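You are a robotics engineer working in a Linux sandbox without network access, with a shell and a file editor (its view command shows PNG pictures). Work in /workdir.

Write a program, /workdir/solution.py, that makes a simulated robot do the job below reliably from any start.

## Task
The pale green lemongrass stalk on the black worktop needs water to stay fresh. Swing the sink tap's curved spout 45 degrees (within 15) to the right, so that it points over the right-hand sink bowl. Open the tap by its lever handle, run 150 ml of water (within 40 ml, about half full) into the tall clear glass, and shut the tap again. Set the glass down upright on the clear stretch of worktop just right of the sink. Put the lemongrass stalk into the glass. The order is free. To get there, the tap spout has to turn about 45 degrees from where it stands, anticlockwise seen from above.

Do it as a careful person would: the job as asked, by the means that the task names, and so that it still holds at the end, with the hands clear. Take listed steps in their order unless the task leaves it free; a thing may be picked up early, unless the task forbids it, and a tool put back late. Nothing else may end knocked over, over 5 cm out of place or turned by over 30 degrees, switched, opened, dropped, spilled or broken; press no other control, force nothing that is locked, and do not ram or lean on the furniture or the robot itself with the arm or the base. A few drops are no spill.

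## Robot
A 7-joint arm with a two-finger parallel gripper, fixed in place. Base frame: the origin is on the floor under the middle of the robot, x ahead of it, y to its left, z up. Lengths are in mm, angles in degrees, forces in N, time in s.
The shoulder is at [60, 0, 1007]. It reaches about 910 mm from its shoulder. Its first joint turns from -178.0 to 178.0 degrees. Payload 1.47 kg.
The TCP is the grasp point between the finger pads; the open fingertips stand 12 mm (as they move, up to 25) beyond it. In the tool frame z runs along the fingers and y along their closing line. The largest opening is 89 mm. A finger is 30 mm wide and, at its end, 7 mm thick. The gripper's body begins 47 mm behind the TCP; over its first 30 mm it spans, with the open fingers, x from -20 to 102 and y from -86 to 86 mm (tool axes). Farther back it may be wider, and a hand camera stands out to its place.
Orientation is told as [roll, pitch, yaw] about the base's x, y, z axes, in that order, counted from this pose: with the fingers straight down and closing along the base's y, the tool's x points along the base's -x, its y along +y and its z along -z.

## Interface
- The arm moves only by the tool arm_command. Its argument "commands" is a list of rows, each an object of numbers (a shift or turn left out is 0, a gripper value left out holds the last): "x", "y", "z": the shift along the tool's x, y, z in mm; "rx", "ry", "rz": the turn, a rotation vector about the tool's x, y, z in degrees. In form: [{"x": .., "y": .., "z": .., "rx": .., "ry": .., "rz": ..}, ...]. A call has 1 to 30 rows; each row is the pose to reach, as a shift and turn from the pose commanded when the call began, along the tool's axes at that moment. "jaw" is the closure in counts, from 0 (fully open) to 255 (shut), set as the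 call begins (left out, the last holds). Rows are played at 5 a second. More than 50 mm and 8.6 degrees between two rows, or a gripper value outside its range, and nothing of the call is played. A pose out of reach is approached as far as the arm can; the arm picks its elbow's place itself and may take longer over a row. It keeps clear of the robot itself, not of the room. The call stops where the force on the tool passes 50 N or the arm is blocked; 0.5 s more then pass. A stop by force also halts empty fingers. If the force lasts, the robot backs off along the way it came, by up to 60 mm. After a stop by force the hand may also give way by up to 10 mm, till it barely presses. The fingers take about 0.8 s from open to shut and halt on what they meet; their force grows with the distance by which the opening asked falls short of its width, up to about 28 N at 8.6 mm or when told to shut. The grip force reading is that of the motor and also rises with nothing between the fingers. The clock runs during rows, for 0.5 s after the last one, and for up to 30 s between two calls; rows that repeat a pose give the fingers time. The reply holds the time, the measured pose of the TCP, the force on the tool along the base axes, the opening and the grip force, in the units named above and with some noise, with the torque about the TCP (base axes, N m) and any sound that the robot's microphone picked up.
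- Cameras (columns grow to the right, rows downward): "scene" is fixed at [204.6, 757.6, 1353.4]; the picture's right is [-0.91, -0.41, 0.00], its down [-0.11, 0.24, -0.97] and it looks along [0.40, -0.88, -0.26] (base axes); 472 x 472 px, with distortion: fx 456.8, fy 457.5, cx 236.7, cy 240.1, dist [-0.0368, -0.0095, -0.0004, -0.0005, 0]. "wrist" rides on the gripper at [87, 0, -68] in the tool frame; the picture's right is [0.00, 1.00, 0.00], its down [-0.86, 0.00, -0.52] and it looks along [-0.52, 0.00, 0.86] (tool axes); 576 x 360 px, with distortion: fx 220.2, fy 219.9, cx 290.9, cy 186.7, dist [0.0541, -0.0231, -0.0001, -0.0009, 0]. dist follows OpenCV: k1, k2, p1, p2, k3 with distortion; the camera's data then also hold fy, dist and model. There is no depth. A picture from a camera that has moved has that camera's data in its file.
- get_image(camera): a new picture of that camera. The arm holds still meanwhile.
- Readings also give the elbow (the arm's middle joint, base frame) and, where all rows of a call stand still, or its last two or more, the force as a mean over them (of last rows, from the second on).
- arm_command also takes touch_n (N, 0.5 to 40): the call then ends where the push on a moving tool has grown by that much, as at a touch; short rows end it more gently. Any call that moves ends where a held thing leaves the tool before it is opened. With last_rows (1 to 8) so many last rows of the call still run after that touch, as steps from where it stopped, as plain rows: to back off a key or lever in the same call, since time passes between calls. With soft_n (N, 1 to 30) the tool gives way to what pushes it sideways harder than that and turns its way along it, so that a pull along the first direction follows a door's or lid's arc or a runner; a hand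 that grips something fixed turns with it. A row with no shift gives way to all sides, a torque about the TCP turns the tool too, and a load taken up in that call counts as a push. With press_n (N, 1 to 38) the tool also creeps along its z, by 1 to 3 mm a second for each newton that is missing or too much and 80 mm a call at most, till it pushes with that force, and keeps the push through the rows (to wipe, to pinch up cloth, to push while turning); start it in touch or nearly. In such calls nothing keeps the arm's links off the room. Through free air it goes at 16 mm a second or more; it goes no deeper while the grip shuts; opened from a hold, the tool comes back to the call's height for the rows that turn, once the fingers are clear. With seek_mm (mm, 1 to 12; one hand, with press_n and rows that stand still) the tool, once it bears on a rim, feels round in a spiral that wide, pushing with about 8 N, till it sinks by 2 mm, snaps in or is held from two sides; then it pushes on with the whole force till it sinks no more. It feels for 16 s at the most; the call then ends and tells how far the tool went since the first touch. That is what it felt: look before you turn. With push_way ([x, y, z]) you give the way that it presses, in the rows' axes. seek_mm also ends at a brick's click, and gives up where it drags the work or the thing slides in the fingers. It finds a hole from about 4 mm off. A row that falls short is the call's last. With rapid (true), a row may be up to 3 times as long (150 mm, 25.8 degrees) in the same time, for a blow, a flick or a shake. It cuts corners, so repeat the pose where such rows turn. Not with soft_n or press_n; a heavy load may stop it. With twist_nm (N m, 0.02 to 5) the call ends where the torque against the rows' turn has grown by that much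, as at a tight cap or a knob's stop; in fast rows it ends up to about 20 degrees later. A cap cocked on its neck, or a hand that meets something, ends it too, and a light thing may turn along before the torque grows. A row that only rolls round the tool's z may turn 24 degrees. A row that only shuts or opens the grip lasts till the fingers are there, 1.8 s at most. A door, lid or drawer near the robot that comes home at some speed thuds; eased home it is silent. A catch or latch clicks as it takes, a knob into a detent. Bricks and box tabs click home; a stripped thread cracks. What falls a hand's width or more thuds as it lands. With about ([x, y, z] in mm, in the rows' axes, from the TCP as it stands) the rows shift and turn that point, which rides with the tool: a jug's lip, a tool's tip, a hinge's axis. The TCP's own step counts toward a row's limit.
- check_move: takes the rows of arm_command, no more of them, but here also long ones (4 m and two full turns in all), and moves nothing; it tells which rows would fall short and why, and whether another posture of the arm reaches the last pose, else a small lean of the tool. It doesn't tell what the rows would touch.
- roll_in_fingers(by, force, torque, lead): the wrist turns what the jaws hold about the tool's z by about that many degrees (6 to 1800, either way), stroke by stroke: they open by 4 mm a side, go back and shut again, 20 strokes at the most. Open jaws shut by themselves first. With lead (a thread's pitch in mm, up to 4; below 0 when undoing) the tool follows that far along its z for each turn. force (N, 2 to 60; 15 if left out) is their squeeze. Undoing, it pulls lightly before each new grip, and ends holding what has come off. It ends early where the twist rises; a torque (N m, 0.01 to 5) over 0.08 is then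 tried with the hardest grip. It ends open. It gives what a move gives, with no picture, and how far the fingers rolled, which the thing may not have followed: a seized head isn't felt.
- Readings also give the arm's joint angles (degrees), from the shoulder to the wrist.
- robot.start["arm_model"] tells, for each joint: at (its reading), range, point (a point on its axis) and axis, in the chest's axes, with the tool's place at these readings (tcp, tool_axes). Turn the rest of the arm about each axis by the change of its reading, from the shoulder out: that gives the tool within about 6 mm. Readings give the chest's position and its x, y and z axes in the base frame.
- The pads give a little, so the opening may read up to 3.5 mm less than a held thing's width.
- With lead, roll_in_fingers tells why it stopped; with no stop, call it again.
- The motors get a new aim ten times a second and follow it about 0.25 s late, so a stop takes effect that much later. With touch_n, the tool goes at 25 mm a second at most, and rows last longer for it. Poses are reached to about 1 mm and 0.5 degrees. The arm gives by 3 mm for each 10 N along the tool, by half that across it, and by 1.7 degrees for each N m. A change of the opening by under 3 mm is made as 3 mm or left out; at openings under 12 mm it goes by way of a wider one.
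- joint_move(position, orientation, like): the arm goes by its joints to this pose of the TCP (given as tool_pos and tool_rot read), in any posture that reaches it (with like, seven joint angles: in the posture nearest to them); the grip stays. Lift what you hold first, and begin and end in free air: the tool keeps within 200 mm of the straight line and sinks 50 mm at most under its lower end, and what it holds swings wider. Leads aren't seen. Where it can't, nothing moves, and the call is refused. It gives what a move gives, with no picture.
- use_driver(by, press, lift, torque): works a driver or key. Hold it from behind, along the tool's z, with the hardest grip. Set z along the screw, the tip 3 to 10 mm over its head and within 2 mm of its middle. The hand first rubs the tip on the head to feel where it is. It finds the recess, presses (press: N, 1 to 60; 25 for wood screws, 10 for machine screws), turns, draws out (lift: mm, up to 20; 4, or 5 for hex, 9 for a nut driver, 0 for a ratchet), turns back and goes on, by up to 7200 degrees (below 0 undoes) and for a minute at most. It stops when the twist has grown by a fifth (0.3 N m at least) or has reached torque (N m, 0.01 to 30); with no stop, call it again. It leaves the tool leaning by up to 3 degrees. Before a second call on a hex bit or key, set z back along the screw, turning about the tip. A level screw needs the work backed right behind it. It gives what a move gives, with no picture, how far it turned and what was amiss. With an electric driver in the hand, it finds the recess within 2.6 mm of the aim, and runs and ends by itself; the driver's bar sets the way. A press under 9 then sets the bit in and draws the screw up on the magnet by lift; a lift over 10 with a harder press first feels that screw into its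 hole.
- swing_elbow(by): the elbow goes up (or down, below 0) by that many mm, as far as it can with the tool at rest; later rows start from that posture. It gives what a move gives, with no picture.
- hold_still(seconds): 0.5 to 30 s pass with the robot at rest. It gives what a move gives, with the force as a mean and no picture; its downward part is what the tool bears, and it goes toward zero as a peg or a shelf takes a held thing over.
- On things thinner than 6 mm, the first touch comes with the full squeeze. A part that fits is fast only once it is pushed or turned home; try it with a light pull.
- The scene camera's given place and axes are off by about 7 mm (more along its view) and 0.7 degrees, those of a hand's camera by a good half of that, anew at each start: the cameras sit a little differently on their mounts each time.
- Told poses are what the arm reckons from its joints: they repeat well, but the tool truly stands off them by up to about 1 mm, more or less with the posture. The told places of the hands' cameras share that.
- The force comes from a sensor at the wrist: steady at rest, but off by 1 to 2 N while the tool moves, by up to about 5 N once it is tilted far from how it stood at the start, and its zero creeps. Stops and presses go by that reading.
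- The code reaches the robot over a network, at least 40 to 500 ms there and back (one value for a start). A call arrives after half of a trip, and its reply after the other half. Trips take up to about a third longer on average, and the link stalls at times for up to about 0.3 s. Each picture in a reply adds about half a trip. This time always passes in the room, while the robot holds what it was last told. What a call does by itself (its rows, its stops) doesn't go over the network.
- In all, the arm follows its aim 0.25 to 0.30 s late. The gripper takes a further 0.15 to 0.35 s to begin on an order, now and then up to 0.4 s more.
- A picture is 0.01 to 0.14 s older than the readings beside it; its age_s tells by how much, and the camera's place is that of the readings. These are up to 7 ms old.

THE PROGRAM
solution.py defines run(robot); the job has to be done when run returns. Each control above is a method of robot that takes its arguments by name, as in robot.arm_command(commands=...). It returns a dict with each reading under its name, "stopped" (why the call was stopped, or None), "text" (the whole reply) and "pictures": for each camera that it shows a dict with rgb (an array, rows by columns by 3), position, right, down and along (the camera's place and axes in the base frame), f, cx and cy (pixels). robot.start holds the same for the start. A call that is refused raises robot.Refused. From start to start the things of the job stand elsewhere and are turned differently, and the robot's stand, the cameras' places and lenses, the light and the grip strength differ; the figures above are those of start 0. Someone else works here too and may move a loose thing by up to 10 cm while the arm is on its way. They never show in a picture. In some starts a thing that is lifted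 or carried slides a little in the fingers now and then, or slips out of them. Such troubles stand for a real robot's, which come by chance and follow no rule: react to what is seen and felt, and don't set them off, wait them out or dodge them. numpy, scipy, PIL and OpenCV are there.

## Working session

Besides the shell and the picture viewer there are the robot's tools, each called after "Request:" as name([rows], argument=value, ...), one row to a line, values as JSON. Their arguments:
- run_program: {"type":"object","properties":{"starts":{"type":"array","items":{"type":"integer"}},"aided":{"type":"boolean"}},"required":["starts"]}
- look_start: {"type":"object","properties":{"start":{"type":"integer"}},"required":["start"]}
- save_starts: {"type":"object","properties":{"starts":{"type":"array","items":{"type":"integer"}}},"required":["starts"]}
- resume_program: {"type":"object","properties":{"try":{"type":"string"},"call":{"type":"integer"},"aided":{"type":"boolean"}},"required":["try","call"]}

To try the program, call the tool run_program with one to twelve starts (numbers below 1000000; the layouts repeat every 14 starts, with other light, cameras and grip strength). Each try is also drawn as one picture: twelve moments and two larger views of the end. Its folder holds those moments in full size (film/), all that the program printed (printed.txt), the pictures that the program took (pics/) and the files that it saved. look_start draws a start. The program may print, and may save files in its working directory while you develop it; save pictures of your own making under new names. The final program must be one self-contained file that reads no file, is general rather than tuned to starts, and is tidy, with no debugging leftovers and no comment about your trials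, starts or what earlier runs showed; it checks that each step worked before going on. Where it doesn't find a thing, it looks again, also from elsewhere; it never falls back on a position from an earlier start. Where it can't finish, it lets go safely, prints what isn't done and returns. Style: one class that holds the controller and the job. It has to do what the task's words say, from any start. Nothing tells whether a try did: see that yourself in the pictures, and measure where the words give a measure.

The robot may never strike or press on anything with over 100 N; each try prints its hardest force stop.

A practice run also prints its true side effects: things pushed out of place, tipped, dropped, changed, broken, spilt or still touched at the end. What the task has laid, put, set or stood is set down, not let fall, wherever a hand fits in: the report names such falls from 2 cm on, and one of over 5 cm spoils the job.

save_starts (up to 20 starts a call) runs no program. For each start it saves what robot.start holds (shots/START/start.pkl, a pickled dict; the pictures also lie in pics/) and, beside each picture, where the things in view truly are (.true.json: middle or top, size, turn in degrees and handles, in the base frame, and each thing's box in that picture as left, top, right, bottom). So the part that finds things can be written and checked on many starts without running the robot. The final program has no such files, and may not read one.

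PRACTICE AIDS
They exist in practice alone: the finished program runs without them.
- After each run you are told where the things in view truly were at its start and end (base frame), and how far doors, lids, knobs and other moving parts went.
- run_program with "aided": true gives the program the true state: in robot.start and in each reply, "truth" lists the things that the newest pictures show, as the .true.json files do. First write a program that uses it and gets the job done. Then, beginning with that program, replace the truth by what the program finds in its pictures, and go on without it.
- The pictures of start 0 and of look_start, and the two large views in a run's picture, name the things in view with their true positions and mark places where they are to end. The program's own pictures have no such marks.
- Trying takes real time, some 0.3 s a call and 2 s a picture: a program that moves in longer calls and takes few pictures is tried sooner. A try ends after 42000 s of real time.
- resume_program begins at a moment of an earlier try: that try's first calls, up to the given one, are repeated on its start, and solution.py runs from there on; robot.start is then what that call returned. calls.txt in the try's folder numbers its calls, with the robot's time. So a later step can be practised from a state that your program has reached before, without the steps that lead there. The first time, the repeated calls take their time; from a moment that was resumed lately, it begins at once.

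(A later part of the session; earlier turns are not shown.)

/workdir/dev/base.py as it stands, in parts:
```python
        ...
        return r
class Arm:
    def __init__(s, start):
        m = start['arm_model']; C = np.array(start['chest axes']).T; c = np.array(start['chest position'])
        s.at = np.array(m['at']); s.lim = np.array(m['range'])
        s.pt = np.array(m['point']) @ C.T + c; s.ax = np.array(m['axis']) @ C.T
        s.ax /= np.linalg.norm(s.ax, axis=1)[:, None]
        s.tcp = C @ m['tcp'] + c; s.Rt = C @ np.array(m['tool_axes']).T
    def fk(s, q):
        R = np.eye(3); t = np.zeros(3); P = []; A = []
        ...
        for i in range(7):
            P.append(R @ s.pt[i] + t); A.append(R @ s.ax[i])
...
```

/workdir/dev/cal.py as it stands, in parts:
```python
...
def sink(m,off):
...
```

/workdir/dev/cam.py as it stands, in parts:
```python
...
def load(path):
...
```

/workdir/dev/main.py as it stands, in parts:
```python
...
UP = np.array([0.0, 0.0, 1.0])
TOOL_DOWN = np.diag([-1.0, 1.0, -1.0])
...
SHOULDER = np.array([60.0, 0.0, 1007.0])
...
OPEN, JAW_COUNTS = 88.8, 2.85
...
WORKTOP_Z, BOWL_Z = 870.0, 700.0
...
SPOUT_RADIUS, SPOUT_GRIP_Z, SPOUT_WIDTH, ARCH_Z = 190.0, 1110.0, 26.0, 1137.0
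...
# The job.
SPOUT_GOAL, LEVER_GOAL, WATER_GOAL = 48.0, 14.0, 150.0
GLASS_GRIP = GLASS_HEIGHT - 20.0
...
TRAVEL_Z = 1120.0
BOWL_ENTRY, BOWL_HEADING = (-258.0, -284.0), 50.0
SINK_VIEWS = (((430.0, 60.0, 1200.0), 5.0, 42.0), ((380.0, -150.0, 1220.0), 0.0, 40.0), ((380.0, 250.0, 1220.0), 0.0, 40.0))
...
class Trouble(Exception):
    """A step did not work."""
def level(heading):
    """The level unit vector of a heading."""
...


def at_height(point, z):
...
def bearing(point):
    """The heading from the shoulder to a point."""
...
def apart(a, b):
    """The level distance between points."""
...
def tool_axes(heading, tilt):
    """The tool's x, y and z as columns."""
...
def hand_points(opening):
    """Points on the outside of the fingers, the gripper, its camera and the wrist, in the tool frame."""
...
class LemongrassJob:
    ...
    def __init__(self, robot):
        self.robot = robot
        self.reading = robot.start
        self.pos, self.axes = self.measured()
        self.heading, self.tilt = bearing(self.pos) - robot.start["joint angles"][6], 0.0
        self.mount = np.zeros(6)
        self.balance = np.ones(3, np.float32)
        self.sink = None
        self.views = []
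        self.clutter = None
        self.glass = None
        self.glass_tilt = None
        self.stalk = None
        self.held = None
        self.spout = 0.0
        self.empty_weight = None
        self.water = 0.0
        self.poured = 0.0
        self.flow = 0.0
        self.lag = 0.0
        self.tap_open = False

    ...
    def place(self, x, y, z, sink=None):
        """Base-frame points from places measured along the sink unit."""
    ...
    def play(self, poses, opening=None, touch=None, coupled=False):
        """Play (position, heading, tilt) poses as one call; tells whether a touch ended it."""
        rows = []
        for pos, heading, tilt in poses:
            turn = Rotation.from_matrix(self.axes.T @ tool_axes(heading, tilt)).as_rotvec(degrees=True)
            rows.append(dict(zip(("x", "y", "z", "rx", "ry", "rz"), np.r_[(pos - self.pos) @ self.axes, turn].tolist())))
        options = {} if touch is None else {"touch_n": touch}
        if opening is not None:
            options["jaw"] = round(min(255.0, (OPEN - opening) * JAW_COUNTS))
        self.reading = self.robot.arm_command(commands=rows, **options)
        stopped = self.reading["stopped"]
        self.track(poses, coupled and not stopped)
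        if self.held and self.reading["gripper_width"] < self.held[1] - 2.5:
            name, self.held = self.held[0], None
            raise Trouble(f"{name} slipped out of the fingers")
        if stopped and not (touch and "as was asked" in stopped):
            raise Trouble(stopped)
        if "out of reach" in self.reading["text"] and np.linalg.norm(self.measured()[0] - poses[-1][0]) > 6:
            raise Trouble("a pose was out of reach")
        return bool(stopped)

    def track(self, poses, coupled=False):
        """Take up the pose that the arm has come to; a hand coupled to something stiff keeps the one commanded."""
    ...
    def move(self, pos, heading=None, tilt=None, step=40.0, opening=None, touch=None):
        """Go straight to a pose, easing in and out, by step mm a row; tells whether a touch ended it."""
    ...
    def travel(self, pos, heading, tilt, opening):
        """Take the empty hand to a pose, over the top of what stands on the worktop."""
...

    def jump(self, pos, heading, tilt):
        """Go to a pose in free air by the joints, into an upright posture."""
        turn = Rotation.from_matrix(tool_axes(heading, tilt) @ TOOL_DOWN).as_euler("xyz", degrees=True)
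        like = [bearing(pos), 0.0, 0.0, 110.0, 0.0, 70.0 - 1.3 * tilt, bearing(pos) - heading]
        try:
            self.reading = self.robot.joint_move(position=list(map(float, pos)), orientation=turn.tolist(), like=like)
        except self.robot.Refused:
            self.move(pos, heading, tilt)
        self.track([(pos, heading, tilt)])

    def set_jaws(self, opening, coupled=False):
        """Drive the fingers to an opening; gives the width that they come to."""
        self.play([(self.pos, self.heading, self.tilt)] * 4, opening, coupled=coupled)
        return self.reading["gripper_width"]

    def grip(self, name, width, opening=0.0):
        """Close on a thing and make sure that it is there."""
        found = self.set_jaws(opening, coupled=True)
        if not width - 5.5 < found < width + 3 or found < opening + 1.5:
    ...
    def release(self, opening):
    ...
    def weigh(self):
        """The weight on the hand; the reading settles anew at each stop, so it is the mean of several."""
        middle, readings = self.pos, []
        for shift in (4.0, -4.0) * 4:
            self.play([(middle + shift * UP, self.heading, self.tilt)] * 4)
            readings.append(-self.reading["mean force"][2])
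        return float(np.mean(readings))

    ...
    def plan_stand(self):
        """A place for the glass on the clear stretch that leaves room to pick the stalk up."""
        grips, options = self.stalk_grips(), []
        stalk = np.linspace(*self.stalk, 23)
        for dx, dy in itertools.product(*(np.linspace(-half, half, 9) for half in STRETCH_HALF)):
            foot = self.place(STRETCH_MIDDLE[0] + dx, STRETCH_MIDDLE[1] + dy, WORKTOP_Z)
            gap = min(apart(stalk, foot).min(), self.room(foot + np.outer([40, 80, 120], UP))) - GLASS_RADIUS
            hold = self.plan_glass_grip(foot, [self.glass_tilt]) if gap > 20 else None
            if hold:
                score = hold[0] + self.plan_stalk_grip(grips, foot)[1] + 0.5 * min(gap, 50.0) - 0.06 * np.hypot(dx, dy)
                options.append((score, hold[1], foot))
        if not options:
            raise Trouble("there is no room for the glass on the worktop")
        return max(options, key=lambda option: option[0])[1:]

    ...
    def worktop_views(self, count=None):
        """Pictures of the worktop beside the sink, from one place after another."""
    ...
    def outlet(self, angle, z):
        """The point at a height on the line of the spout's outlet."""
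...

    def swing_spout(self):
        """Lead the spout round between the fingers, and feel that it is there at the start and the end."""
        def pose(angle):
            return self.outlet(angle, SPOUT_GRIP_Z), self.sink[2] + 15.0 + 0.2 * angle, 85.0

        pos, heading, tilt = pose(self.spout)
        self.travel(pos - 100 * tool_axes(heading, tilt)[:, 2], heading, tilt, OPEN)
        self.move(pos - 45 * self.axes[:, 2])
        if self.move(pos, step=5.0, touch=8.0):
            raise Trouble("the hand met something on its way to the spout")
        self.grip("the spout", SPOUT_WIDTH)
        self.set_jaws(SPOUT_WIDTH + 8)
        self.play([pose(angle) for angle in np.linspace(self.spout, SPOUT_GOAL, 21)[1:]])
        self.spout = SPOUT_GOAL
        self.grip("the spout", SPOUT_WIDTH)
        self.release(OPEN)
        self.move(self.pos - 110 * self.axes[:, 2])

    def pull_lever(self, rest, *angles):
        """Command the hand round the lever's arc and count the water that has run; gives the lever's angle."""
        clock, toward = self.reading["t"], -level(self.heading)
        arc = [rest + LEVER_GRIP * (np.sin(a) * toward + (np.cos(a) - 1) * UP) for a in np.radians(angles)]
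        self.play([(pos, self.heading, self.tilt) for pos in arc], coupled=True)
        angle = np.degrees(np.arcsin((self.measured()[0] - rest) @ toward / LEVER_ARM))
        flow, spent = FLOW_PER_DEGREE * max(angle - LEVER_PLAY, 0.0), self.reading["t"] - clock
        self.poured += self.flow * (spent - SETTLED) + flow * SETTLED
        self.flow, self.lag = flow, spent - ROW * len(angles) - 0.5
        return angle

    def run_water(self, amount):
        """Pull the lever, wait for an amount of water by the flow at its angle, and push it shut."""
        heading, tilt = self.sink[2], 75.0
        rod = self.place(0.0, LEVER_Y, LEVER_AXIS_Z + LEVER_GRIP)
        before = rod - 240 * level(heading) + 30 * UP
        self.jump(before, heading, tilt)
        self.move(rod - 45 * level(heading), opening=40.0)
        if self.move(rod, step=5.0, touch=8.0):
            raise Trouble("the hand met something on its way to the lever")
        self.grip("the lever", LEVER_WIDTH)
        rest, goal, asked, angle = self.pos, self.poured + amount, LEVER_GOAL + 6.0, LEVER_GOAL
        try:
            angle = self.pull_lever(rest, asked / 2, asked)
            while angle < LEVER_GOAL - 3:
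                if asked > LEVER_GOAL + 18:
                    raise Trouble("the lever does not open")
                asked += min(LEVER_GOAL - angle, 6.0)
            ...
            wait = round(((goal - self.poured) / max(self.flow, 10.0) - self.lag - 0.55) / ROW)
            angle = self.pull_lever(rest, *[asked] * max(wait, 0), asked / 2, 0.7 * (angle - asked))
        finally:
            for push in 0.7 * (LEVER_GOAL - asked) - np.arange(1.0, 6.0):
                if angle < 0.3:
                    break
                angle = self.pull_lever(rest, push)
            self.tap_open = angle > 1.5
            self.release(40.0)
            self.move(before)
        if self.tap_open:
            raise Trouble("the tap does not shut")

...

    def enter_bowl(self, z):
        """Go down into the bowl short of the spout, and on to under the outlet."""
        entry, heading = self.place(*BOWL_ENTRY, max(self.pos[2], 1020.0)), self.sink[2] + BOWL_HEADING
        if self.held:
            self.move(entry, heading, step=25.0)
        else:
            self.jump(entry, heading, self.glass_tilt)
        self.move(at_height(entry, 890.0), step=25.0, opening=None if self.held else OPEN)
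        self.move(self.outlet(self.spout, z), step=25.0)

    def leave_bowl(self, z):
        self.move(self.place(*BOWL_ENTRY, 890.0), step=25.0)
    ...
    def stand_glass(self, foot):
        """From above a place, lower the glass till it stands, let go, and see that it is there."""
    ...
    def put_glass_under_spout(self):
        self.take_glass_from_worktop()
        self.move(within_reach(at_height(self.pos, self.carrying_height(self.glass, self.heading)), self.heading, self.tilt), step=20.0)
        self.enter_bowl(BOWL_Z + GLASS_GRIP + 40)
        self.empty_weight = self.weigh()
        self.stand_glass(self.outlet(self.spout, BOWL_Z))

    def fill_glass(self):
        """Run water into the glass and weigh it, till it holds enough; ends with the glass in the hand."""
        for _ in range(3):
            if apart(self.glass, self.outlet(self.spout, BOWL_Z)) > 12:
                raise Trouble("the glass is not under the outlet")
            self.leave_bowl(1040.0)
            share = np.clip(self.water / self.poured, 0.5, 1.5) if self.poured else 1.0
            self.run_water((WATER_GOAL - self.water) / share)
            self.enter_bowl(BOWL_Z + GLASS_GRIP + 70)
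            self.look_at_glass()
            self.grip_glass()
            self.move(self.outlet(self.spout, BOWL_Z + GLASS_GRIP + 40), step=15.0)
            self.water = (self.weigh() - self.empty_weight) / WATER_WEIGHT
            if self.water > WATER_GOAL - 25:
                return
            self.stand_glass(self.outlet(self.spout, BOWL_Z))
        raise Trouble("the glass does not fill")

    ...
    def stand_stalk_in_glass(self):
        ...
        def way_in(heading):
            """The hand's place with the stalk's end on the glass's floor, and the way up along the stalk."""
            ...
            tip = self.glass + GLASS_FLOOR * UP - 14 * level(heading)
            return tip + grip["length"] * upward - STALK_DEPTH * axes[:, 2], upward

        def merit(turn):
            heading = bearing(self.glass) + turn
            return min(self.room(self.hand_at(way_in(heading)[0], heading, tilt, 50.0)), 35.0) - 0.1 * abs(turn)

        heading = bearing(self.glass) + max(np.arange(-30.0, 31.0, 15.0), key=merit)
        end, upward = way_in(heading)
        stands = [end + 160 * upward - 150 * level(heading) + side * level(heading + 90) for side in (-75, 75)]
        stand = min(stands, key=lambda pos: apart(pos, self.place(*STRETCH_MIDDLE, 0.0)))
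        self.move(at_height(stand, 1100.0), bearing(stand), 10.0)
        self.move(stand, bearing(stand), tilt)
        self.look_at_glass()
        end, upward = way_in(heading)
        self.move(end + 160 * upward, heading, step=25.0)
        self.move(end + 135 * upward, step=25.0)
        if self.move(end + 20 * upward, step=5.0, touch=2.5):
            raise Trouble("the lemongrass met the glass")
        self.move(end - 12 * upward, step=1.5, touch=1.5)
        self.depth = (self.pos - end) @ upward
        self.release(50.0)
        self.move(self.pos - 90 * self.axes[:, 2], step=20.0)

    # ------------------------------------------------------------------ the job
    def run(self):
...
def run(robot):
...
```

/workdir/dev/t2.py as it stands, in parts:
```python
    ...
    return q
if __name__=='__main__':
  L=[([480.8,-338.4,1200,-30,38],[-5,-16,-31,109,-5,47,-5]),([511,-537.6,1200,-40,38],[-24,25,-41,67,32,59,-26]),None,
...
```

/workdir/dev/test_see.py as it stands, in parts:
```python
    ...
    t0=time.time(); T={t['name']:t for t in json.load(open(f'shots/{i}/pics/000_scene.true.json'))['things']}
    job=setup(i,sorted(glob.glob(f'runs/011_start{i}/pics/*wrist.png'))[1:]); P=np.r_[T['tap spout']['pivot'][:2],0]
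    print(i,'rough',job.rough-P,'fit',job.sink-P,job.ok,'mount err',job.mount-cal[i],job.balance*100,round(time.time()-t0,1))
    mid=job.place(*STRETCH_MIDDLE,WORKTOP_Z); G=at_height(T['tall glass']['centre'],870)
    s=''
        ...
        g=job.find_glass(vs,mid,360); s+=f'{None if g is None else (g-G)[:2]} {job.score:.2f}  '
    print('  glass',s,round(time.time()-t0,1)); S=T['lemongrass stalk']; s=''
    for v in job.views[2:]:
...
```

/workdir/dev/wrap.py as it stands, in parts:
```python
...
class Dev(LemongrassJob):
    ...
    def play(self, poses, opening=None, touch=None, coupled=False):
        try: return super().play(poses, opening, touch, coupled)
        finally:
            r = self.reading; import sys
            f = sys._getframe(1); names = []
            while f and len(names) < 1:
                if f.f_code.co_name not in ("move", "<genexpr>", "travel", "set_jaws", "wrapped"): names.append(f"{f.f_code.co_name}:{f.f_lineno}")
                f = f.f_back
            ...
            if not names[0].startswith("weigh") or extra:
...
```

```bash
cd /workdir && python3 - <<'E'
exec(open('dev/ed.py').read()) if False else None
open('dev/ed.py','w').write('''import re
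s=open('/workdir/dev/main.py').read()
def rep(a,b):
    global s
    assert s.count(a)>=1,a
    s=s.replace(a,b)
def span(name):
    m=re.search(r'\\n    (@staticmethod\\n    )?def %s\\(.*?(?=\\n\\n    (def |@|# ---)|\\n\\n\\ndef )'%name,s,re.S); assert m,name
    return m
def sub(name,new):
    global s
    m=span(name); s=s[:m.start()]+('\\n'+new.strip('\\n') if new else '')+s[m.end()+(0 if new else 1):]
def after(name,new):
    global s
    m=span(name); s=s[:m.end()]+'\\n\\n'+new.strip('\\n')+s[m.end():]
def done(): open('/workdir/dev/main.py','w').write(s)
''')
exec(open('dev/ed.py').read())
sub('jump','''
    def jump(self, pos, heading, tilt):
        """Go to a pose in free air by the joints, into an upright posture; by way of an easier pose if need be."""
        for ease in (0.0, 1.0, 2.0):
            pose = (pos + 25 * ease * UP, heading, tilt - 12 * ease * (tilt > 40))
            turn = Rotation.from_matrix(tool_axes(*pose[1:]) @ TOOL_DOWN).as_euler("xyz", degrees=True)
            like = [bearing(pos), 0.0, 0.0, 110.0, 0.0, 70.0 - 1.3 * pose[2], bearing(pos) - heading]
            try:
                self.reading = self.robot.joint_move(position=pose[0].tolist(), orientation=turn.tolist(), like=like)
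            except self.robot.Refused:
                continue
            self.track([pose])
            if self.reading["stopped"]:
                raise Trouble(self.reading["stopped"])
            break
        if ease:
            self.move(pos, heading, tilt)
''')
rep('''            return self.outlet(angle, SPOUT_GRIP_Z), self.sink[2] + 15.0 + 0.2 * angle, 85.0
''','''            outlet = self.outlet(angle, SPOUT_GRIP_Z)
            return outlet, bearing(outlet), 65.0
''')
rep('''        self.travel(pos - 100 * tool_axes(heading, tilt)[:, 2], heading, tilt, OPEN)''','''        self.travel(pos - 90 * tool_axes(heading, tilt)[:, 2], heading, tilt, OPEN)''')
rep("SPOUT_GOAL, LEVER_GOAL, WATER_GOAL = 48.0,","SPOUT_GOAL, LEVER_GOAL, WATER_GOAL = 50.0,")
rep("BOWL_ENTRY, BOWL_HEADING = (-258.0, -284.0), 50.0","BOWL_ENTRY, BOWL_HEADING = (-258.0, -284.0), 52.0")
after('outlet','''
    def under_outlet(self, z):
        """Where the glass catches the stream and still leaves the fingers room to the bowl's corner."""
        return self.outlet(self.spout, z) - 11.0 * level(self.sink[2] + 56.0)
''')
rep("self.move(self.outlet(self.spout, z), step=25.0)","self.move(self.under_outlet(z), step=25.0)")
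rep("self.stand_glass(self.outlet(self.spout, BOWL_Z))","self.stand_glass(self.under_outlet(BOWL_Z))")
rep("self.move(self.outlet(self.spout, BOWL_Z + GLASS_GRIP + 40), step=15.0)","self.move(self.under_outlet(BOWL_Z + GLASS_GRIP + 40), step=15.0)")
rep("if apart(self.glass, self.outlet(self.spout, BOWL_Z)) > 12:","if apart(self.glass, self.outlet(self.spout, BOWL_Z)) > 19:")
rep('''            self.release(40.0)
            self.move(before)''','''            self.pull_lever(rest, 0.0)
            self.release(40.0)
            self.move(before)''')
done()
E
cat > dev/ksim.py <<'E'
"""kinematic stand-in for the robot, to check postures, reach and clearances on random layouts"""
import sys,pickle,json
exec(open('/workdir/dev/main.py').read())
from scipy.spatial.transform import Rotation as Rot
src=open('/workdir/dev/base.py').read(); exec(src[src.index('class Arm'):src.index('def jaw')])
np.set_printoptions(precision=0,suppress=True,linewidth=170)
class Refused(Exception): pass
def cyl(c,r,z0,z1,fill=False):
    rs=np.arange(r,0,-10.) if fill else [r]
    return np.array([[c[0]+q*np.cos(a),c[1]+q*np.sin(a),z] for q in rs for a in np.arange(0,6.28,10/q) for z in (np.r_[np.arange(z0,z1,10.),z1] if q==r else [z1])])
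class Sim:
    Refused=Refused
    def __init__(s,i,tap):
        s.start=pickle.load(open(f'/workdir/shots/{i}/start.pkl','rb')); s.a=Arm(s.start); s.q=np.array(s.start['joint angles']); s.p,s.R=s.a.fk(s.q)[:2]
        s.w=88.8; s.t=0; s.trace=[]; s.tag=''; s.tap=tap; s.block=None
    def step(s,q,p,R,like=None,n=2):
        for k in range(n):
            t,Rq,P,A=s.a.fk(q); e=np.r_[(p-t)/1000,Rot.from_matrix(R@Rq.T).as_rotvec()]
            J=np.vstack([np.cross(A,t-P).T/1000,A.T]); Ji=J.T@np.linalg.inv(J@J.T+(1e-5 if like is None else 1e-3*(k<n-15)+1e-5)*np.eye(6)); dq=Ji@e
            if like is not None and k<n-15: dq+=(np.eye(7)-Ji@J)@np.radians(like-q)*.3
            dq*=min(1,.3/(np.abs(dq).max()+1e-9)); q=np.clip(q+np.degrees(dq),s.a.lim[:,0],s.a.lim[:,1])
        return q
    def reply(s,stopped=None):
        t,R,P,A=s.a.fk(s.q); err=np.linalg.norm(t-s.p)
        if err>3: s.p=t
        return dict(t=s.t,tool_pos=t,tool_rot=Rot.from_matrix(R@TOOL_DOWN.T).as_euler('xyz',degrees=True),gripper_width=s.w,stopped=stopped,text='out of reach' if err>3 else '',**{'joint angles':s.q.copy(),'mean force':[0,0,0]})
    def rec(s): s.trace.append((s.tag,s.q.copy(),s.w,*s.a.fk(s.q)[:3]))
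    def arm_command(s,commands,jaw=None,touch_n=None):
        assert 1<=len(commands)<=30
        if jaw is not None: s.w=max(88.8-jaw/2.85,s.block or 0)
        p0,R0=s.p,s.R; s.t+=.6+.2*len(commands); last=np.zeros(6)
        for k,c in enumerate(commands):
            v=np.array([c[n] for n in('x','y','z','rx','ry','rz')]); d=np.linalg.norm((v-last)[:3])
            assert d<=50 and np.degrees((Rot.from_rotvec(v[3:],degrees=True)*Rot.from_rotvec(last[3:],degrees=True).inv()).magnitude())<=8.6,(s.tag,v,last)
            for f in ((.34,.67,1) if d>6 or np.abs(v-last)[3:].max()>1 else (1,)):
                u=last+f*(v-last); s.p,s.R=p0+R0@u[:3],R0@Rot.from_rotvec(u[3:],degrees=True).as_matrix(); s.q=s.step(s.q,s.p,s.R)
            last=v; s.rec()
            if touch_n and d<2.1 and k>=len(commands)-7: return s.reply('as was asked')
        return s.reply()
    def joint_move(s,position,orientation,like):
        s.p,s.R=np.array(position),Rot.from_euler('xyz',orientation,degrees=True).as_matrix()@TOOL_DOWN
        q0,q1=s.q,s.step(np.array(like),s.p,s.R,np.array(like),70); s.t+=3
        for f in np.linspace(0,1,12)[1:]: s.q=q0+f*(q1-q0); s.rec()
        return s.reply()
class Job(LemongrassJob):
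    def setup(s,tap,glass,stalk):
        s.sink=np.r_[tap,0.]; s.G=glass; s.S=stalk; T=np.r_[tap,0]
        s.true=np.vstack([cyl((-60,-672),38,870,990),cyl((-57,-665),28,990,1040),cyl((-310,-1042),135,900,981),cyl((-310,-1042),115,981,1011,1),cyl((-30,-972),55,870,1070)])+T
        wall=s.place(*np.meshgrid([125.0],np.arange(-1200,0,10.),np.arange(880,1400,10.))).reshape(-1,3)
        s.clutter=cKDTree(np.vstack([s.true,wall]))
    def survey(s):
        s.jump(np.array(SINK_VIEWS[0][0]),*SINK_VIEWS[0][1:]); list(s.worktop_views(3)); s.glass=s.G; s.views=[0]
    def look(s): return None
    def find_glass(s,views,near,spread): return near if spread<200 else s.G
    def find_stalk(s,view,near,spread): return s.S
    def stalk_in_glass(s): return True
    def stalk_shift(s,*a): return 0
    def stalk_pieces(s,*a): return np.empty((0,3))
    def weigh(s): s.n=getattr(s,'n',0)+1; return 2.2 if s.n==1 else 3.7
    def grip(s,name,width,opening=0.):
        s.robot.block=width; r=super().grip(name,width,opening); s.robot.block=None; return r
    def play(s,*a,**k):
        f=sys._getframe(1)
        while f.f_code.co_name in('move','<genexpr>','travel','set_jaws','play','jump','approach'): f=f.f_back
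        s.robot.tag=f.f_code.co_name; return super().play(*a,**k)
    def jump(s,*a):
        f=sys._getframe(1)
        while f.f_code.co_name in('travel',): f=f.f_back
        s.robot.tag='J'+f.f_code.co_name; return super().jump(*a)
def layout(seed):
    if seed<14:
        T={t['name']:t for t in json.load(open(f'/workdir/shots/{seed}/pics/000_scene.true.json'))['things']}
        tap=np.array(T['tap spout']['pivot'][:2]); g=at_height(T['tall glass']['centre'],870); c=at_height(T['lemongrass stalk']['centre'],876.5); u=level(T['lemongrass stalk']['yaw'])
        return tap,g,np.array([c-110*u,c+110*u])
    r=np.random.default_rng(seed); tap=np.array([810,262.])+r.choice([-50,0,50],2)
    while True:
        g=np.r_[tap+[r.uniform(-470,-140),r.uniform(-845,-585)],870]; c=np.r_[tap+[r.uniform(-490,-200),r.uniform(-860,-600)],876.5]; u=level(r.uniform(-180,180)); S=np.array([c-110*u,c+110*u]); L=np.linspace(*S,23)
        if apart(L,g).min()>70 and apart(L,np.r_[tap+[-310,-1042],0]).min()>140 and apart(L,np.r_[tap+[-60,-672],0]).min()>55 and apart(g,SHOULDER)<790 and apart(c,SHOULDER)<730: return tap,g,S
def trial(seed):
    tap,g,S=layout(seed); rb=Sim(seed%14,tap); job=Job(rb); job.setup(tap,g,S); err=''
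    import io,contextlib; buf=io.StringIO()
    try:
        with contextlib.redirect_stdout(buf): job.run()
    except Trouble as e: err=f'{rb.tag}: {e}'
    err+=buf.getvalue().replace('\n',' | ')
    tr=rb.trace[11:]; Q=np.array([t[1] for t in tr]); tree=cKDTree(job.true); out={}
    def worst(name,v): k=int(np.argmin(v)); out[name]=(round(float(v[k])),tr[k][0])
    worst('elbow',[t[5][3][2] for t in tr]); worst('j5',-np.abs(Q[:,4])); worst('j7',-np.abs(Q[:,6])); worst('j6',Q[:,5]); worst('j4',-Q[:,3])
    H=[t[3]+hand_points(t[2])@t[4].T for t in tr]
    worst('clut',[tree.query(h)[0].min() for h in H])
    worst('cab',[min(np.hypot(max(tap[0]-210-p[0],0),max(1470-p[2],0)) for p in (t[5][4],t[5][6],t[3]-260*t[4][:,2]))-55 for t in tr])
    def spout(a):
        u=-level(a); T=np.r_[tap,0]; th=np.linspace(0,np.pi,30)
        return np.vstack([T+190*u+np.outer(np.arange(1100,1137,8),UP),T+95*u+1137*UP+95*(np.outer(np.cos(th),u)+np.outer(np.sin(th),UP)),T+np.outer(np.arange(880,1137,8),UP)])
    k0=min(k for k,t in enumerate(tr) if t[0]=='swing_spout') ; k1=max(k for k,t in enumerate(tr) if t[0]=='swing_spout'); t0,t1=cKDTree(spout(0)),cKDTree(spout(SPOUT_GOAL))
    worst('spout',[99 if k0<=k<k1 or tr[k][0] in('pull_lever',) else (t0 if k<k0 else t1).query(h)[0].min()-13 for k,h in enumerate(H)])
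    return seed,err,out,getattr(job,'info','')
if __name__=='__main__':
    from multiprocessing import Pool
    R=Pool().map(trial,range(int(sys.argv[1]),int(sys.argv[2])))
    for r in R:
        if r[1]: print('ERR',r[0],r[1])
    for k in R[0][2]: print(k,[(r[0],*r[2][k]) for r in sorted(R,key=lambda r:r[2][k][0])[:5]])
E
nproc; time python3 dev/ksim.py 0 14
```

```text
2
elbow [(7, 1127, 'pull_lever'), (11, 1137, 'take_stalk'), (6, 1150, 'pull_lever'), (4, 1151, 'pull_lever'), (2, 1152, 'pull_lever')]
j5 [(4, -62, 'pull_lever'), (6, -62, 'pull_lever'), (8, -58, 'grip_glass'), (12, -56, 'grip_glass'), (7, -55, 'pull_lever')]
j7 [(3, -160, 'take_stalk'), (6, -154, 'take_stalk'), (1, -150, 'take_stalk'), (0, -130, 'take_stalk'), (10, -120, 'take_stalk')]
j6 [(8, -59, 'Jrun_water'), (4, -56, 'Jrun_water'), (6, -56, 'Jrun_water'), (12, -56, 'run_water'), (0, -55, 'Jrun_water')]
j4 [(12, -162, 'stand_stalk_in_glass'), (4, -155, 'stand_stalk_in_glass'), (5, -155, 'stand_stalk_in_glass'), (6, -154, 'stand_stalk_in_glass'), (11, -153, 'stand_stalk_in_glass')]
clut [(8, 22, 'take_stalk'), (12, 34, 'grip_glass'), (13, 41, 'grip_glass'), (4, 45, 'grip_glass'), (6, 47, 'enter_bowl')]
cab [(12, 46, 'Jtake_glass_from_worktop'), (6, 63, 'Jtake_glass_from_worktop'), (4, 66, 'Jtake_glass_from_worktop'), (13, 69, 'Jtake_glass_from_worktop'), (11, 76, 'Jtake_glass_from_worktop')]
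spout [(8, 3, 'Jenter_bowl'), (12, 7, 'Jenter_bowl'), (4, 12, 'Jenter_bowl'), (6, 12, 'Jenter_bowl'), (0, 13, 'Jenter_bowl')]
real	0m17.135s
user	0m28.179s
sys	0m0.224s
```

```bash
cd /workdir && python3 - <<'E'
exec(open('dev/ed.py').read())
sub('enter_bowl','''
    def enter_bowl(self, z):
        """Go down into the bowl short of the spout, and on to under the outlet."""
        if not self.held:
            front = self.place(*BOWL_FRONT, 1050.0)
            self.jump(front, bearing(front), self.glass_tilt)
        entry = self.place(*BOWL_ENTRY, self.pos[2] if self.held else 1000.0)
        self.move(entry, self.sink[2] + BOWL_HEADING, step=25.0, opening=None if self.held else OPEN)
        self.move(at_height(entry, 890.0), step=25.0)
        self.move(self.under_outlet(z), step=25.0)
''')
rep("BOWL_ENTRY, BOWL_HEADING = (-258.0, -284.0), 52.0","BOWL_FRONT, BOWL_ENTRY, BOWL_HEADING = (-345.0, -230.0), (-258.0, -284.0), 52.0")
rep('''        before = rod - 240 * level(heading) + 30 * UP
''','''        before, front = rod - 240 * level(heading) + 30 * UP, self.place(*BOWL_FRONT, 1050.0)
        self.move(front, bearing(front))
''')
rep("self.leave_bowl(1040.0)","self.leave_bowl(1000.0)")
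rep('''        stands = [end + 160 * upward - 150 * level(heading) + side * level(heading + 90) for side in (-75, 75)]
        stand = min(stands, key=lambda pos: apart(pos, self.place(*STRETCH_MIDDLE, 0.0)))
        self.move(at_height(stand, 1100.0), bearing(stand), 10.0)
        self.move(stand, bearing(stand), tilt)
''','''        stands = [self.glass - 90 * level(heading) + side * level(heading + 90) for side in (-70, 70)]
        stand = min(stands, key=lambda pos: apart(pos, self.place(*STRETCH_MIDDLE, 0.0)))
        self.move(at_height(stand, 1100.0), bearing(stand), 10.0)
        self.move(at_height(stand, 1050.0 + 0.7 * grip["length"]), tilt=40.0)
''')
rep("self.move(end + 160 * upward, heading, step=25.0)","self.move(end + 160 * upward, heading, tilt, step=30.0)")
rep("0.5 * min(gap, 50.0) - 0.06 * np.hypot(dx, dy)\n","0.5 * min(gap, 50.0) - 0.06 * np.hypot(dx, dy)\n                score -= 0.2 * max(600.0 - apart(foot, SHOULDER), 0.0)\n")
done()
E
time python3 dev/ksim.py 0 120
```

```text
ERR 8 stand_stalk_in_glass: a pose was out of reach
ERR 15 run_water: a pose was out of reach
ERR 17 run_water: a pose was out of reach
ERR 24 stand_stalk_in_glass: a pose was out of reach
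ERR 44 stand_stalk_in_glass: a pose was out of reach
ERR 50 run_water: a pose was out of reach
ERR 55 run_water: a pose was out of reach
ERR 66 run_water: a pose was out of reach
ERR 72 run_water: a pose was out of reach
ERR 80 run_water: a pose was out of reach
ERR 82 run_water: a pose was out of reach
ERR 83 worktop_views: a pose was out of reach
ERR 91 stand_stalk_in_glass: a pose was out of reach
ERR 93 run_water: a pose was out of reach
ERR 96 run_water: a pose was out of reach
ERR 100 run_water: a pose was out of reach
ERR 104 run_water: a pose was out of reach
ERR 116 stand_glass: the lemongrass lies where the hand cannot get at it
elbow [(24, 924, 'stand_stalk_in_glass'), (8, 973, 'stand_stalk_in_glass'), (72, 1034, 'run_water'), (100, 1034, 'run_water'), (15, 1038, 'run_water')]
j5 [(83, -147, 'worktop_views'), (15, -100, 'run_water'), (17, -100, 'run_water'), (50, -100, 'run_water'), (55, -100, 'run_water')]
j7 [(20, -167, 'Jtake_stalk'), (23, -167, 'take_stalk'), (28, -167, 'Jtake_stalk'), (30, -167, 'take_stalk'), (98, -167, 'Jtake_stalk')]
j6 [(83, -95, 'worktop_views'), (48, -79, 'stand_stalk_in_glass'), (74, -77, 'stand_stalk_in_glass'), (70, -75, 'stand_stalk_in_glass'), (105, -71, 'stand_stalk_in_glass')]
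j4 [(79, -160, 'grip_glass'), (48, -159, 'worktop_views'), (12, -158, 'stand_stalk_in_glass'), (56, -158, 'grip_glass'), (57, -158, 'stand_stalk_in_glass')]
clut [(31, 16, 'take_stalk'), (48, 19, 'take_stalk'), (60, 19, 'take_stalk'), (8, 22, 'take_stalk'), (35, 28, 'take_stalk')]
cab [(57, 32, 'Jtake_stalk'), (60, 36, 'Jtake_stalk'), (41, 44, 'Jtake_stalk'), (54, 44, 'Jtake_stalk'), (98, 44, 'Jtake_stalk')]
spout [(82, 5, 'run_water'), (96, 5, 'run_water'), (50, 6, 'run_water'), (72, 11, 'run_water'), (100, 11, 'run_water')]
real	2m5.450s
user	3m55.857s
sys	0m0.206s
```

```bash
cd /workdir && cat > dev/t3.py <<'E'
exec(open('dev/ksim.py').read().split("if __name__")[0])
rb=Sim(0,None)
for h,t in ((0,75),(6,75),(12,75),(0,85),(6,85),(12,85),(8,80)):
    print(h,t)
    for tap in ((760,212),(760,312),(810,262),(860,212),(860,262),(860,312)):
        rb=Sim(0,None); job=Job(rb); rod=np.array([tap[0],tap[1]-65,1000.])
        job.jump(rod-220*level(h)+30*UP,h,t); q0=rb.q.copy()
        try: job.move(rod+6*level(0))
        except Trouble as e: print('   X',end='')
        print('   ',tap,q0,rb.q)
E
python3 dev/t3.py
```

```text
0 75
    (760, 212) [ 28.   2.   9. 152.  46. -55. -19.] [ 20.  35.   1. 107.  32. -41. -20.]
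    (760, 312) [ 46.  13.   6. 135.  64. -59. -30.] [ 36.  43.  -4.  91.  55. -39. -35.]
    (810, 262) [ 37.  13.   3. 137.  51. -53. -25.] [ 30.  46.  -7.  86.  46. -32. -29.]
    (860, 212) [ 29.  14.  -1. 135.  37. -48. -18.] [ 24.  52. -11.  78.  36. -25. -20.]
    (860, 262) [ 38.  18.  -3. 128.  47. -49. -24.] [ 34.  57. -20.  68.  56. -21. -31.]
   X    (860, 312) [ 44.  23.  -3. 119.  57. -49. -31.] [ 27.  66.   6.  40.  90. -30. -86.]
6 75
    (760, 212) [ 19.  -3.   7. 159.  25. -52. -10.] [ 15.  33.   2. 111.  17. -40. -11.]
    (760, 312) [ 39.   7.   6. 145.  49. -55. -22.] [ 31.  39.  -3.  99.  38. -37. -24.]
    (810, 262) [ 29.   8.   3. 144.  33. -51. -15.] [ 24.  43.  -4.  93.  27. -32. -16.]
    (860, 212) [ 19.  11.  -0. 140.  16. -47.  -8.] [ 16.  49.  -4.  82.  14. -27.  -8.]
    (860, 262) [ 29.  14.  -2. 135.  28. -47. -14.] [ 25.  52.  -9.  76.  27. -24. -14.]
    (860, 312) [ 38.  18.  -4. 129.  39. -46. -20.] [ 35.  58. -19.  67.  44. -19. -21.]
12 75
    (760, 212) [ 12.  -5.  -0. 161.  -1. -51.   0.] [ 12.  33.  -0. 112.  -1. -40.   0.]
    (760, 312) [ 30.   2.   5. 152.  30. -52. -13.] [ 25.  37.  -0. 103.  21. -37. -14.]
    (810, 262) [ 19.   5.   1. 149.  11. -49.  -5.] [ 17.  42.  -1.  95.   8. -32.  -5.]
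    (860, 212) [  7.  11.   0. 141.  -6. -47.   3.] [  8.  49.   2.  83.  -5. -27.   3.]
    (860, 262) [ 17.  12.  -0. 139.   7. -46.  -3.] [ 16.  51.  -2.  79.   6. -25.  -3.]
    (860, 312) [ 28.  15.  -2. 135.  19. -45.  -9.] [ 25.  54.  -7.  73.  18. -22.  -9.]
0 85
    (760, 212) [ 30.  11.   5. 152.  37. -72. -11.] [ 22.  41.  -3. 106.  25. -54. -11.]
    (760, 312) [ 46.  20.   4. 137.  54. -72. -19.] [ 35.  48.  -6.  92.  42. -50. -22.]
    (810, 262) [ 37.  20.   1. 137.  42. -68. -15.] [ 28.  51.  -7.  86.  34. -45. -18.]
    (860, 212) [ 27.  22.  -1. 135.  29. -64. -11.] [ 21.  57.  -7.  76.  27. -39. -14.]
    (860, 262) [ 35.  25.  -2. 129.  38. -63. -15.] [ 28.  61. -11.  68.  39. -36. -21.]
    (860, 312) [ 42.  29.  -3. 121.  46. -62. -20.] [ 35.  69. -17.  52.  60. -31. -36.]
6 85
    (760, 212) [ 21.   8.   3. 158.  19. -72.  -5.] [ 17.  40.  -1. 109.  12. -54.  -6.]
    (760, 312) [ 40.  15.   3. 146.  40. -70. -13.] [ 31.  45.  -4.  98.  29. -50. -14.]
    (810, 262) [ 29.  16.   1. 144.  26. -67.  -9.] [ 23.  49.  -4.  91.  20. -46. -10.]
    (860, 212) [ 18.  19.  -0. 139.  13. -64.  -5.] [ 15.  55.  -3.  79.  11. -40.  -5.]
    (860, 262) [ 27.  22.  -1. 135.  22. -63.  -8.] [ 22.  58.  -6.  74.  21. -37. -10.]
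    (860, 312) [ 35.  25.  -2. 129.  31. -61. -12.] [ 30.  63. -11.  65.  33. -33. -16.]
12 85
    (760, 212) [ 12.   7.  -0. 160.  -0. -72.   0.] [ 12.  39.  -0. 110.  -0. -54.   0.]
    (760, 312) [ 31.  12.   2. 151.  23. -70.  -7.] [ 26.  44.  -2. 101.  16. -51.  -7.]
    (810, 262) [ 19.  15.   0. 147.   8. -67.  -3.] [ 17.  48.  -1.  93.   6. -46.  -3.]
    (860, 212) [  8.  19.   0. 140.  -5. -64.   2.] [  9.  55.   1.  80.  -4. -40.   2.]
    (860, 262) [ 17.  20.  -0. 137.   5. -63.  -2.] [ 16.  57.  -1.  76.   5. -38.  -2.]
    (860, 312) [ 26.  22.  -1. 133.  15. -62.  -5.] [ 23.  60.  -5.  70.  14. -35.  -7.]
8 80
    (760, 212) [ 18.   2.   3. 160.  14. -62.  -5.] [ 14.  36.   0. 111.   9. -47.  -5.]
    (760, 312) [ 37.   9.   4. 148.  38. -62. -14.] [ 29.  41.  -3. 100.  27. -44. -15.]
    (810, 262) [ 26.  11.   1. 146.  22. -59.  -9.] [ 21.  45.  -3.  93.  17. -39.  -9.]
    (860, 212) [ 15.  15.  -0. 141.   8. -55.  -3.] [ 13.  52.  -2.  82.   7. -34.  -3.]
    (860, 262) [ 24.  17.  -1. 137.  19. -55.  -8.] [ 21.  54.  -5.  77.  17. -31.  -8.]
    (860, 312) [ 34.  20.  -3. 131.  28. -54. -12.] [ 29.  59. -11.  69.  29. -28. -14.]
```

```bash
cd /workdir && python3 - <<'E'
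exec(open('dev/ed.py').read())
rep('clock, toward = self.reading["t"], -level(self.heading)','clock, toward = self.reading["t"], -level(self.sink[2])')
rep('''        heading, tilt = self.sink[2], 75.0
        rod = self.place(0.0, LEVER_Y, LEVER_AXIS_Z + LEVER_GRIP)
        before, front = rod - 240 * level(heading) + 30 * UP, self.place(*BOWL_FRONT, 1050.0)
        self.move(front, bearing(front))
        self.jump(before, heading, tilt)
        self.move(rod - 45 * level(heading), opening=40.0)
''','''        rod = self.place(0.0, LEVER_Y, LEVER_AXIS_Z + LEVER_GRIP)
        before, front = self.place(-235.0, LEVER_Y, 1030.0), self.place(*BOWL_FRONT, 1050.0)
        self.move(front, bearing(front))
        self.jump(before, self.sink[2] + 6.0, 75.0)
        self.move(rod - 45 * level(self.heading), opening=40.0)
''')
rep('''        end, upward = way_in(heading)
        self.move(end + 160 * upward, heading, tilt, step=30.0)
''','''        end, upward = way_in(heading)
        self.jump(at_height(self.glass - 50 * level(bearing(self.glass)), self.pos[2]), bearing(self.glass), 40.0)
        self.move(end + 160 * upward, bearing(self.glass), tilt)
''')
rep("self.move(end + 135 * upward, step=25.0)","self.move(end + 135 * upward, heading, step=25.0)")
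rep('''        self.move(self.pos - 90 * self.axes[:, 2], step=20.0)
''','''        self.move(self.pos - 50 * self.axes[:, 2], step=20.0)
        self.move(self.pos + 110 * UP, bearing(self.glass))
        self.move(self.pos + 20 * UP, tilt=40.0)
''')
done()
E
time python3 dev/ksim.py 0 120
```

```text
ERR 8 stand_stalk_in_glass: a pose was out of reach
ERR 24 stand_stalk_in_glass: a pose was out of reach
ERR 44 stand_stalk_in_glass: a pose was out of reach
ERR 91 stand_stalk_in_glass: a pose was out of reach
ERR 116 stand_glass: the lemongrass lies where the hand cannot get at it
elbow [(24, 924, 'stand_stalk_in_glass'), (8, 973, 'stand_stalk_in_glass'), (15, 1123, 'pull_lever'), (17, 1123, 'pull_lever'), (50, 1123, 'pull_lever')]
j5 [(14, -79, 'grip_glass'), (21, -79, 'grip_glass'), (23, -79, 'grip_glass'), (27, -79, 'grip_glass'), (37, -79, 'grip_glass')]
j7 [(20, -167, 'Jtake_stalk'), (23, -167, 'take_stalk'), (28, -167, 'Jtake_stalk'), (30, -167, 'take_stalk'), (72, -167, 'take_stalk')]
j6 [(48, -75, 'stand_stalk_in_glass'), (74, -74, 'stand_stalk_in_glass'), (70, -71, 'stand_stalk_in_glass'), (105, -67, 'stand_stalk_in_glass'), (59, -66, 'stand_stalk_in_glass')]
j4 [(79, -160, 'grip_glass'), (12, -159, 'Jrun_water'), (30, -159, 'Jrun_water'), (34, -159, 'Jrun_water'), (54, -159, 'Jrun_water')]
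clut [(31, 16, 'take_stalk'), (48, 19, 'take_stalk'), (60, 19, 'take_stalk'), (8, 22, 'take_stalk'), (35, 28, 'take_stalk')]
cab [(57, 32, 'Jtake_stalk'), (60, 36, 'Jtake_stalk'), (93, 42, 'Jtake_stalk'), (41, 44, 'Jtake_stalk'), (54, 44, 'Jtake_stalk')]
spout [(0, 16, 'run_water'), (1, 16, 'run_water'), (2, 16, 'run_water'), (3, 16, 'run_water'), (4, 16, 'run_water')]
real	2m9.681s
user	4m11.900s
sys	0m0.226s
```

```bash
cd /workdir && cat > dev/t4.py <<'E'
exec(open('dev/ksim.py').read().split("if __name__")[0])
for seed in map(int,sys.argv[2:]):
    tap,g,S=layout(seed); rb=Sim(seed%14,tap); job=Job(rb); job.setup(tap,g,S)
    try: job.run()
    except Trouble as e: print(e)
    print(seed,tap,g,S.ravel(),'glass',job.glass)
    tr=[t for t in rb.trace if sys.argv[1] in t[0]]
    for t in tr[:60:3]: print('  ',t[0],t[1],t[3])
E
python3 dev/t4.py stand_stalk 8 24 116
```

```text
a pose was out of reach
8 [760. 262.] [ 450. -417.  870.] [ 551. -578.  876.  331. -598.  876.] glass [ 450. -470.  870.]
   stand_stalk_in_glass [-76.  40.   8.  42.  19.  92. 104.] [ 352. -593. 1100.]
   stand_stalk_in_glass [-72.  58.  18.   9.   4. 114.  95.] [ 346. -564. 1094.]
   stand_stalk_in_glass [-76.  41.  21.  38.  -1. 105.  77.] [ 344. -538. 1094.]
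   stand_stalk_in_glass [-64.  59.  17.   1. -10. 124.  57.] [ 346. -521. 1100.]
   stand_stalk_in_glass [-56.  71.  12.  -3. -15. 137.  34.] [ 348. -467.  993.]
   stand_stalk_in_glass [-52.  82.   7.  -3. -20. 150.  10.] [ 321. -409.  922.]
   stand_stalk_in_glass [-51.  87.   5.  -3. -22. 157. -11.] [ 304. -381.  907.]
a pose was out of reach
24 [810. 212.] [ 354. -547.  870.] [ 361. -688.  876.  498. -516.  876.] glass [ 598. -545.  870.]
   stand_stalk_in_glass [ -55.   38.   -0.   41.    0.  101. -104.] [ 414. -508. 1100.]
   stand_stalk_in_glass [-55.  47.  -2.  25.   4. 108. -86.] [ 427. -512. 1100.]
   stand_stalk_in_glass [-55.  41.   1.  38.   3. 100. -64.] [ 437. -510. 1095.]
   stand_stalk_in_glass [-55.  53.   2.  15.   3. 107. -43.] [ 454. -519. 1098.]
   stand_stalk_in_glass [-53.  52.   1.  17.   2. 103. -21.] [ 470. -525. 1100.]
   stand_stalk_in_glass [-51.  54.  -2.  15.   2. 101.  -3.] [ 483. -530. 1100.]
   stand_stalk_in_glass [-52.  66.  -2.  -3.   2. 107.   0.] [ 483. -531. 1074.]
   stand_stalk_in_glass [-53.  96.  -1.  -3.   3. 147.   2.] [ 343. -360.  792.]
the lemongrass lies where the hand cannot get at it
116 [760. 212.] [ 579. -384.  870.] [ 456. -580.  876.  635. -452.  876.] glass [ 417. -495.  870.]
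```

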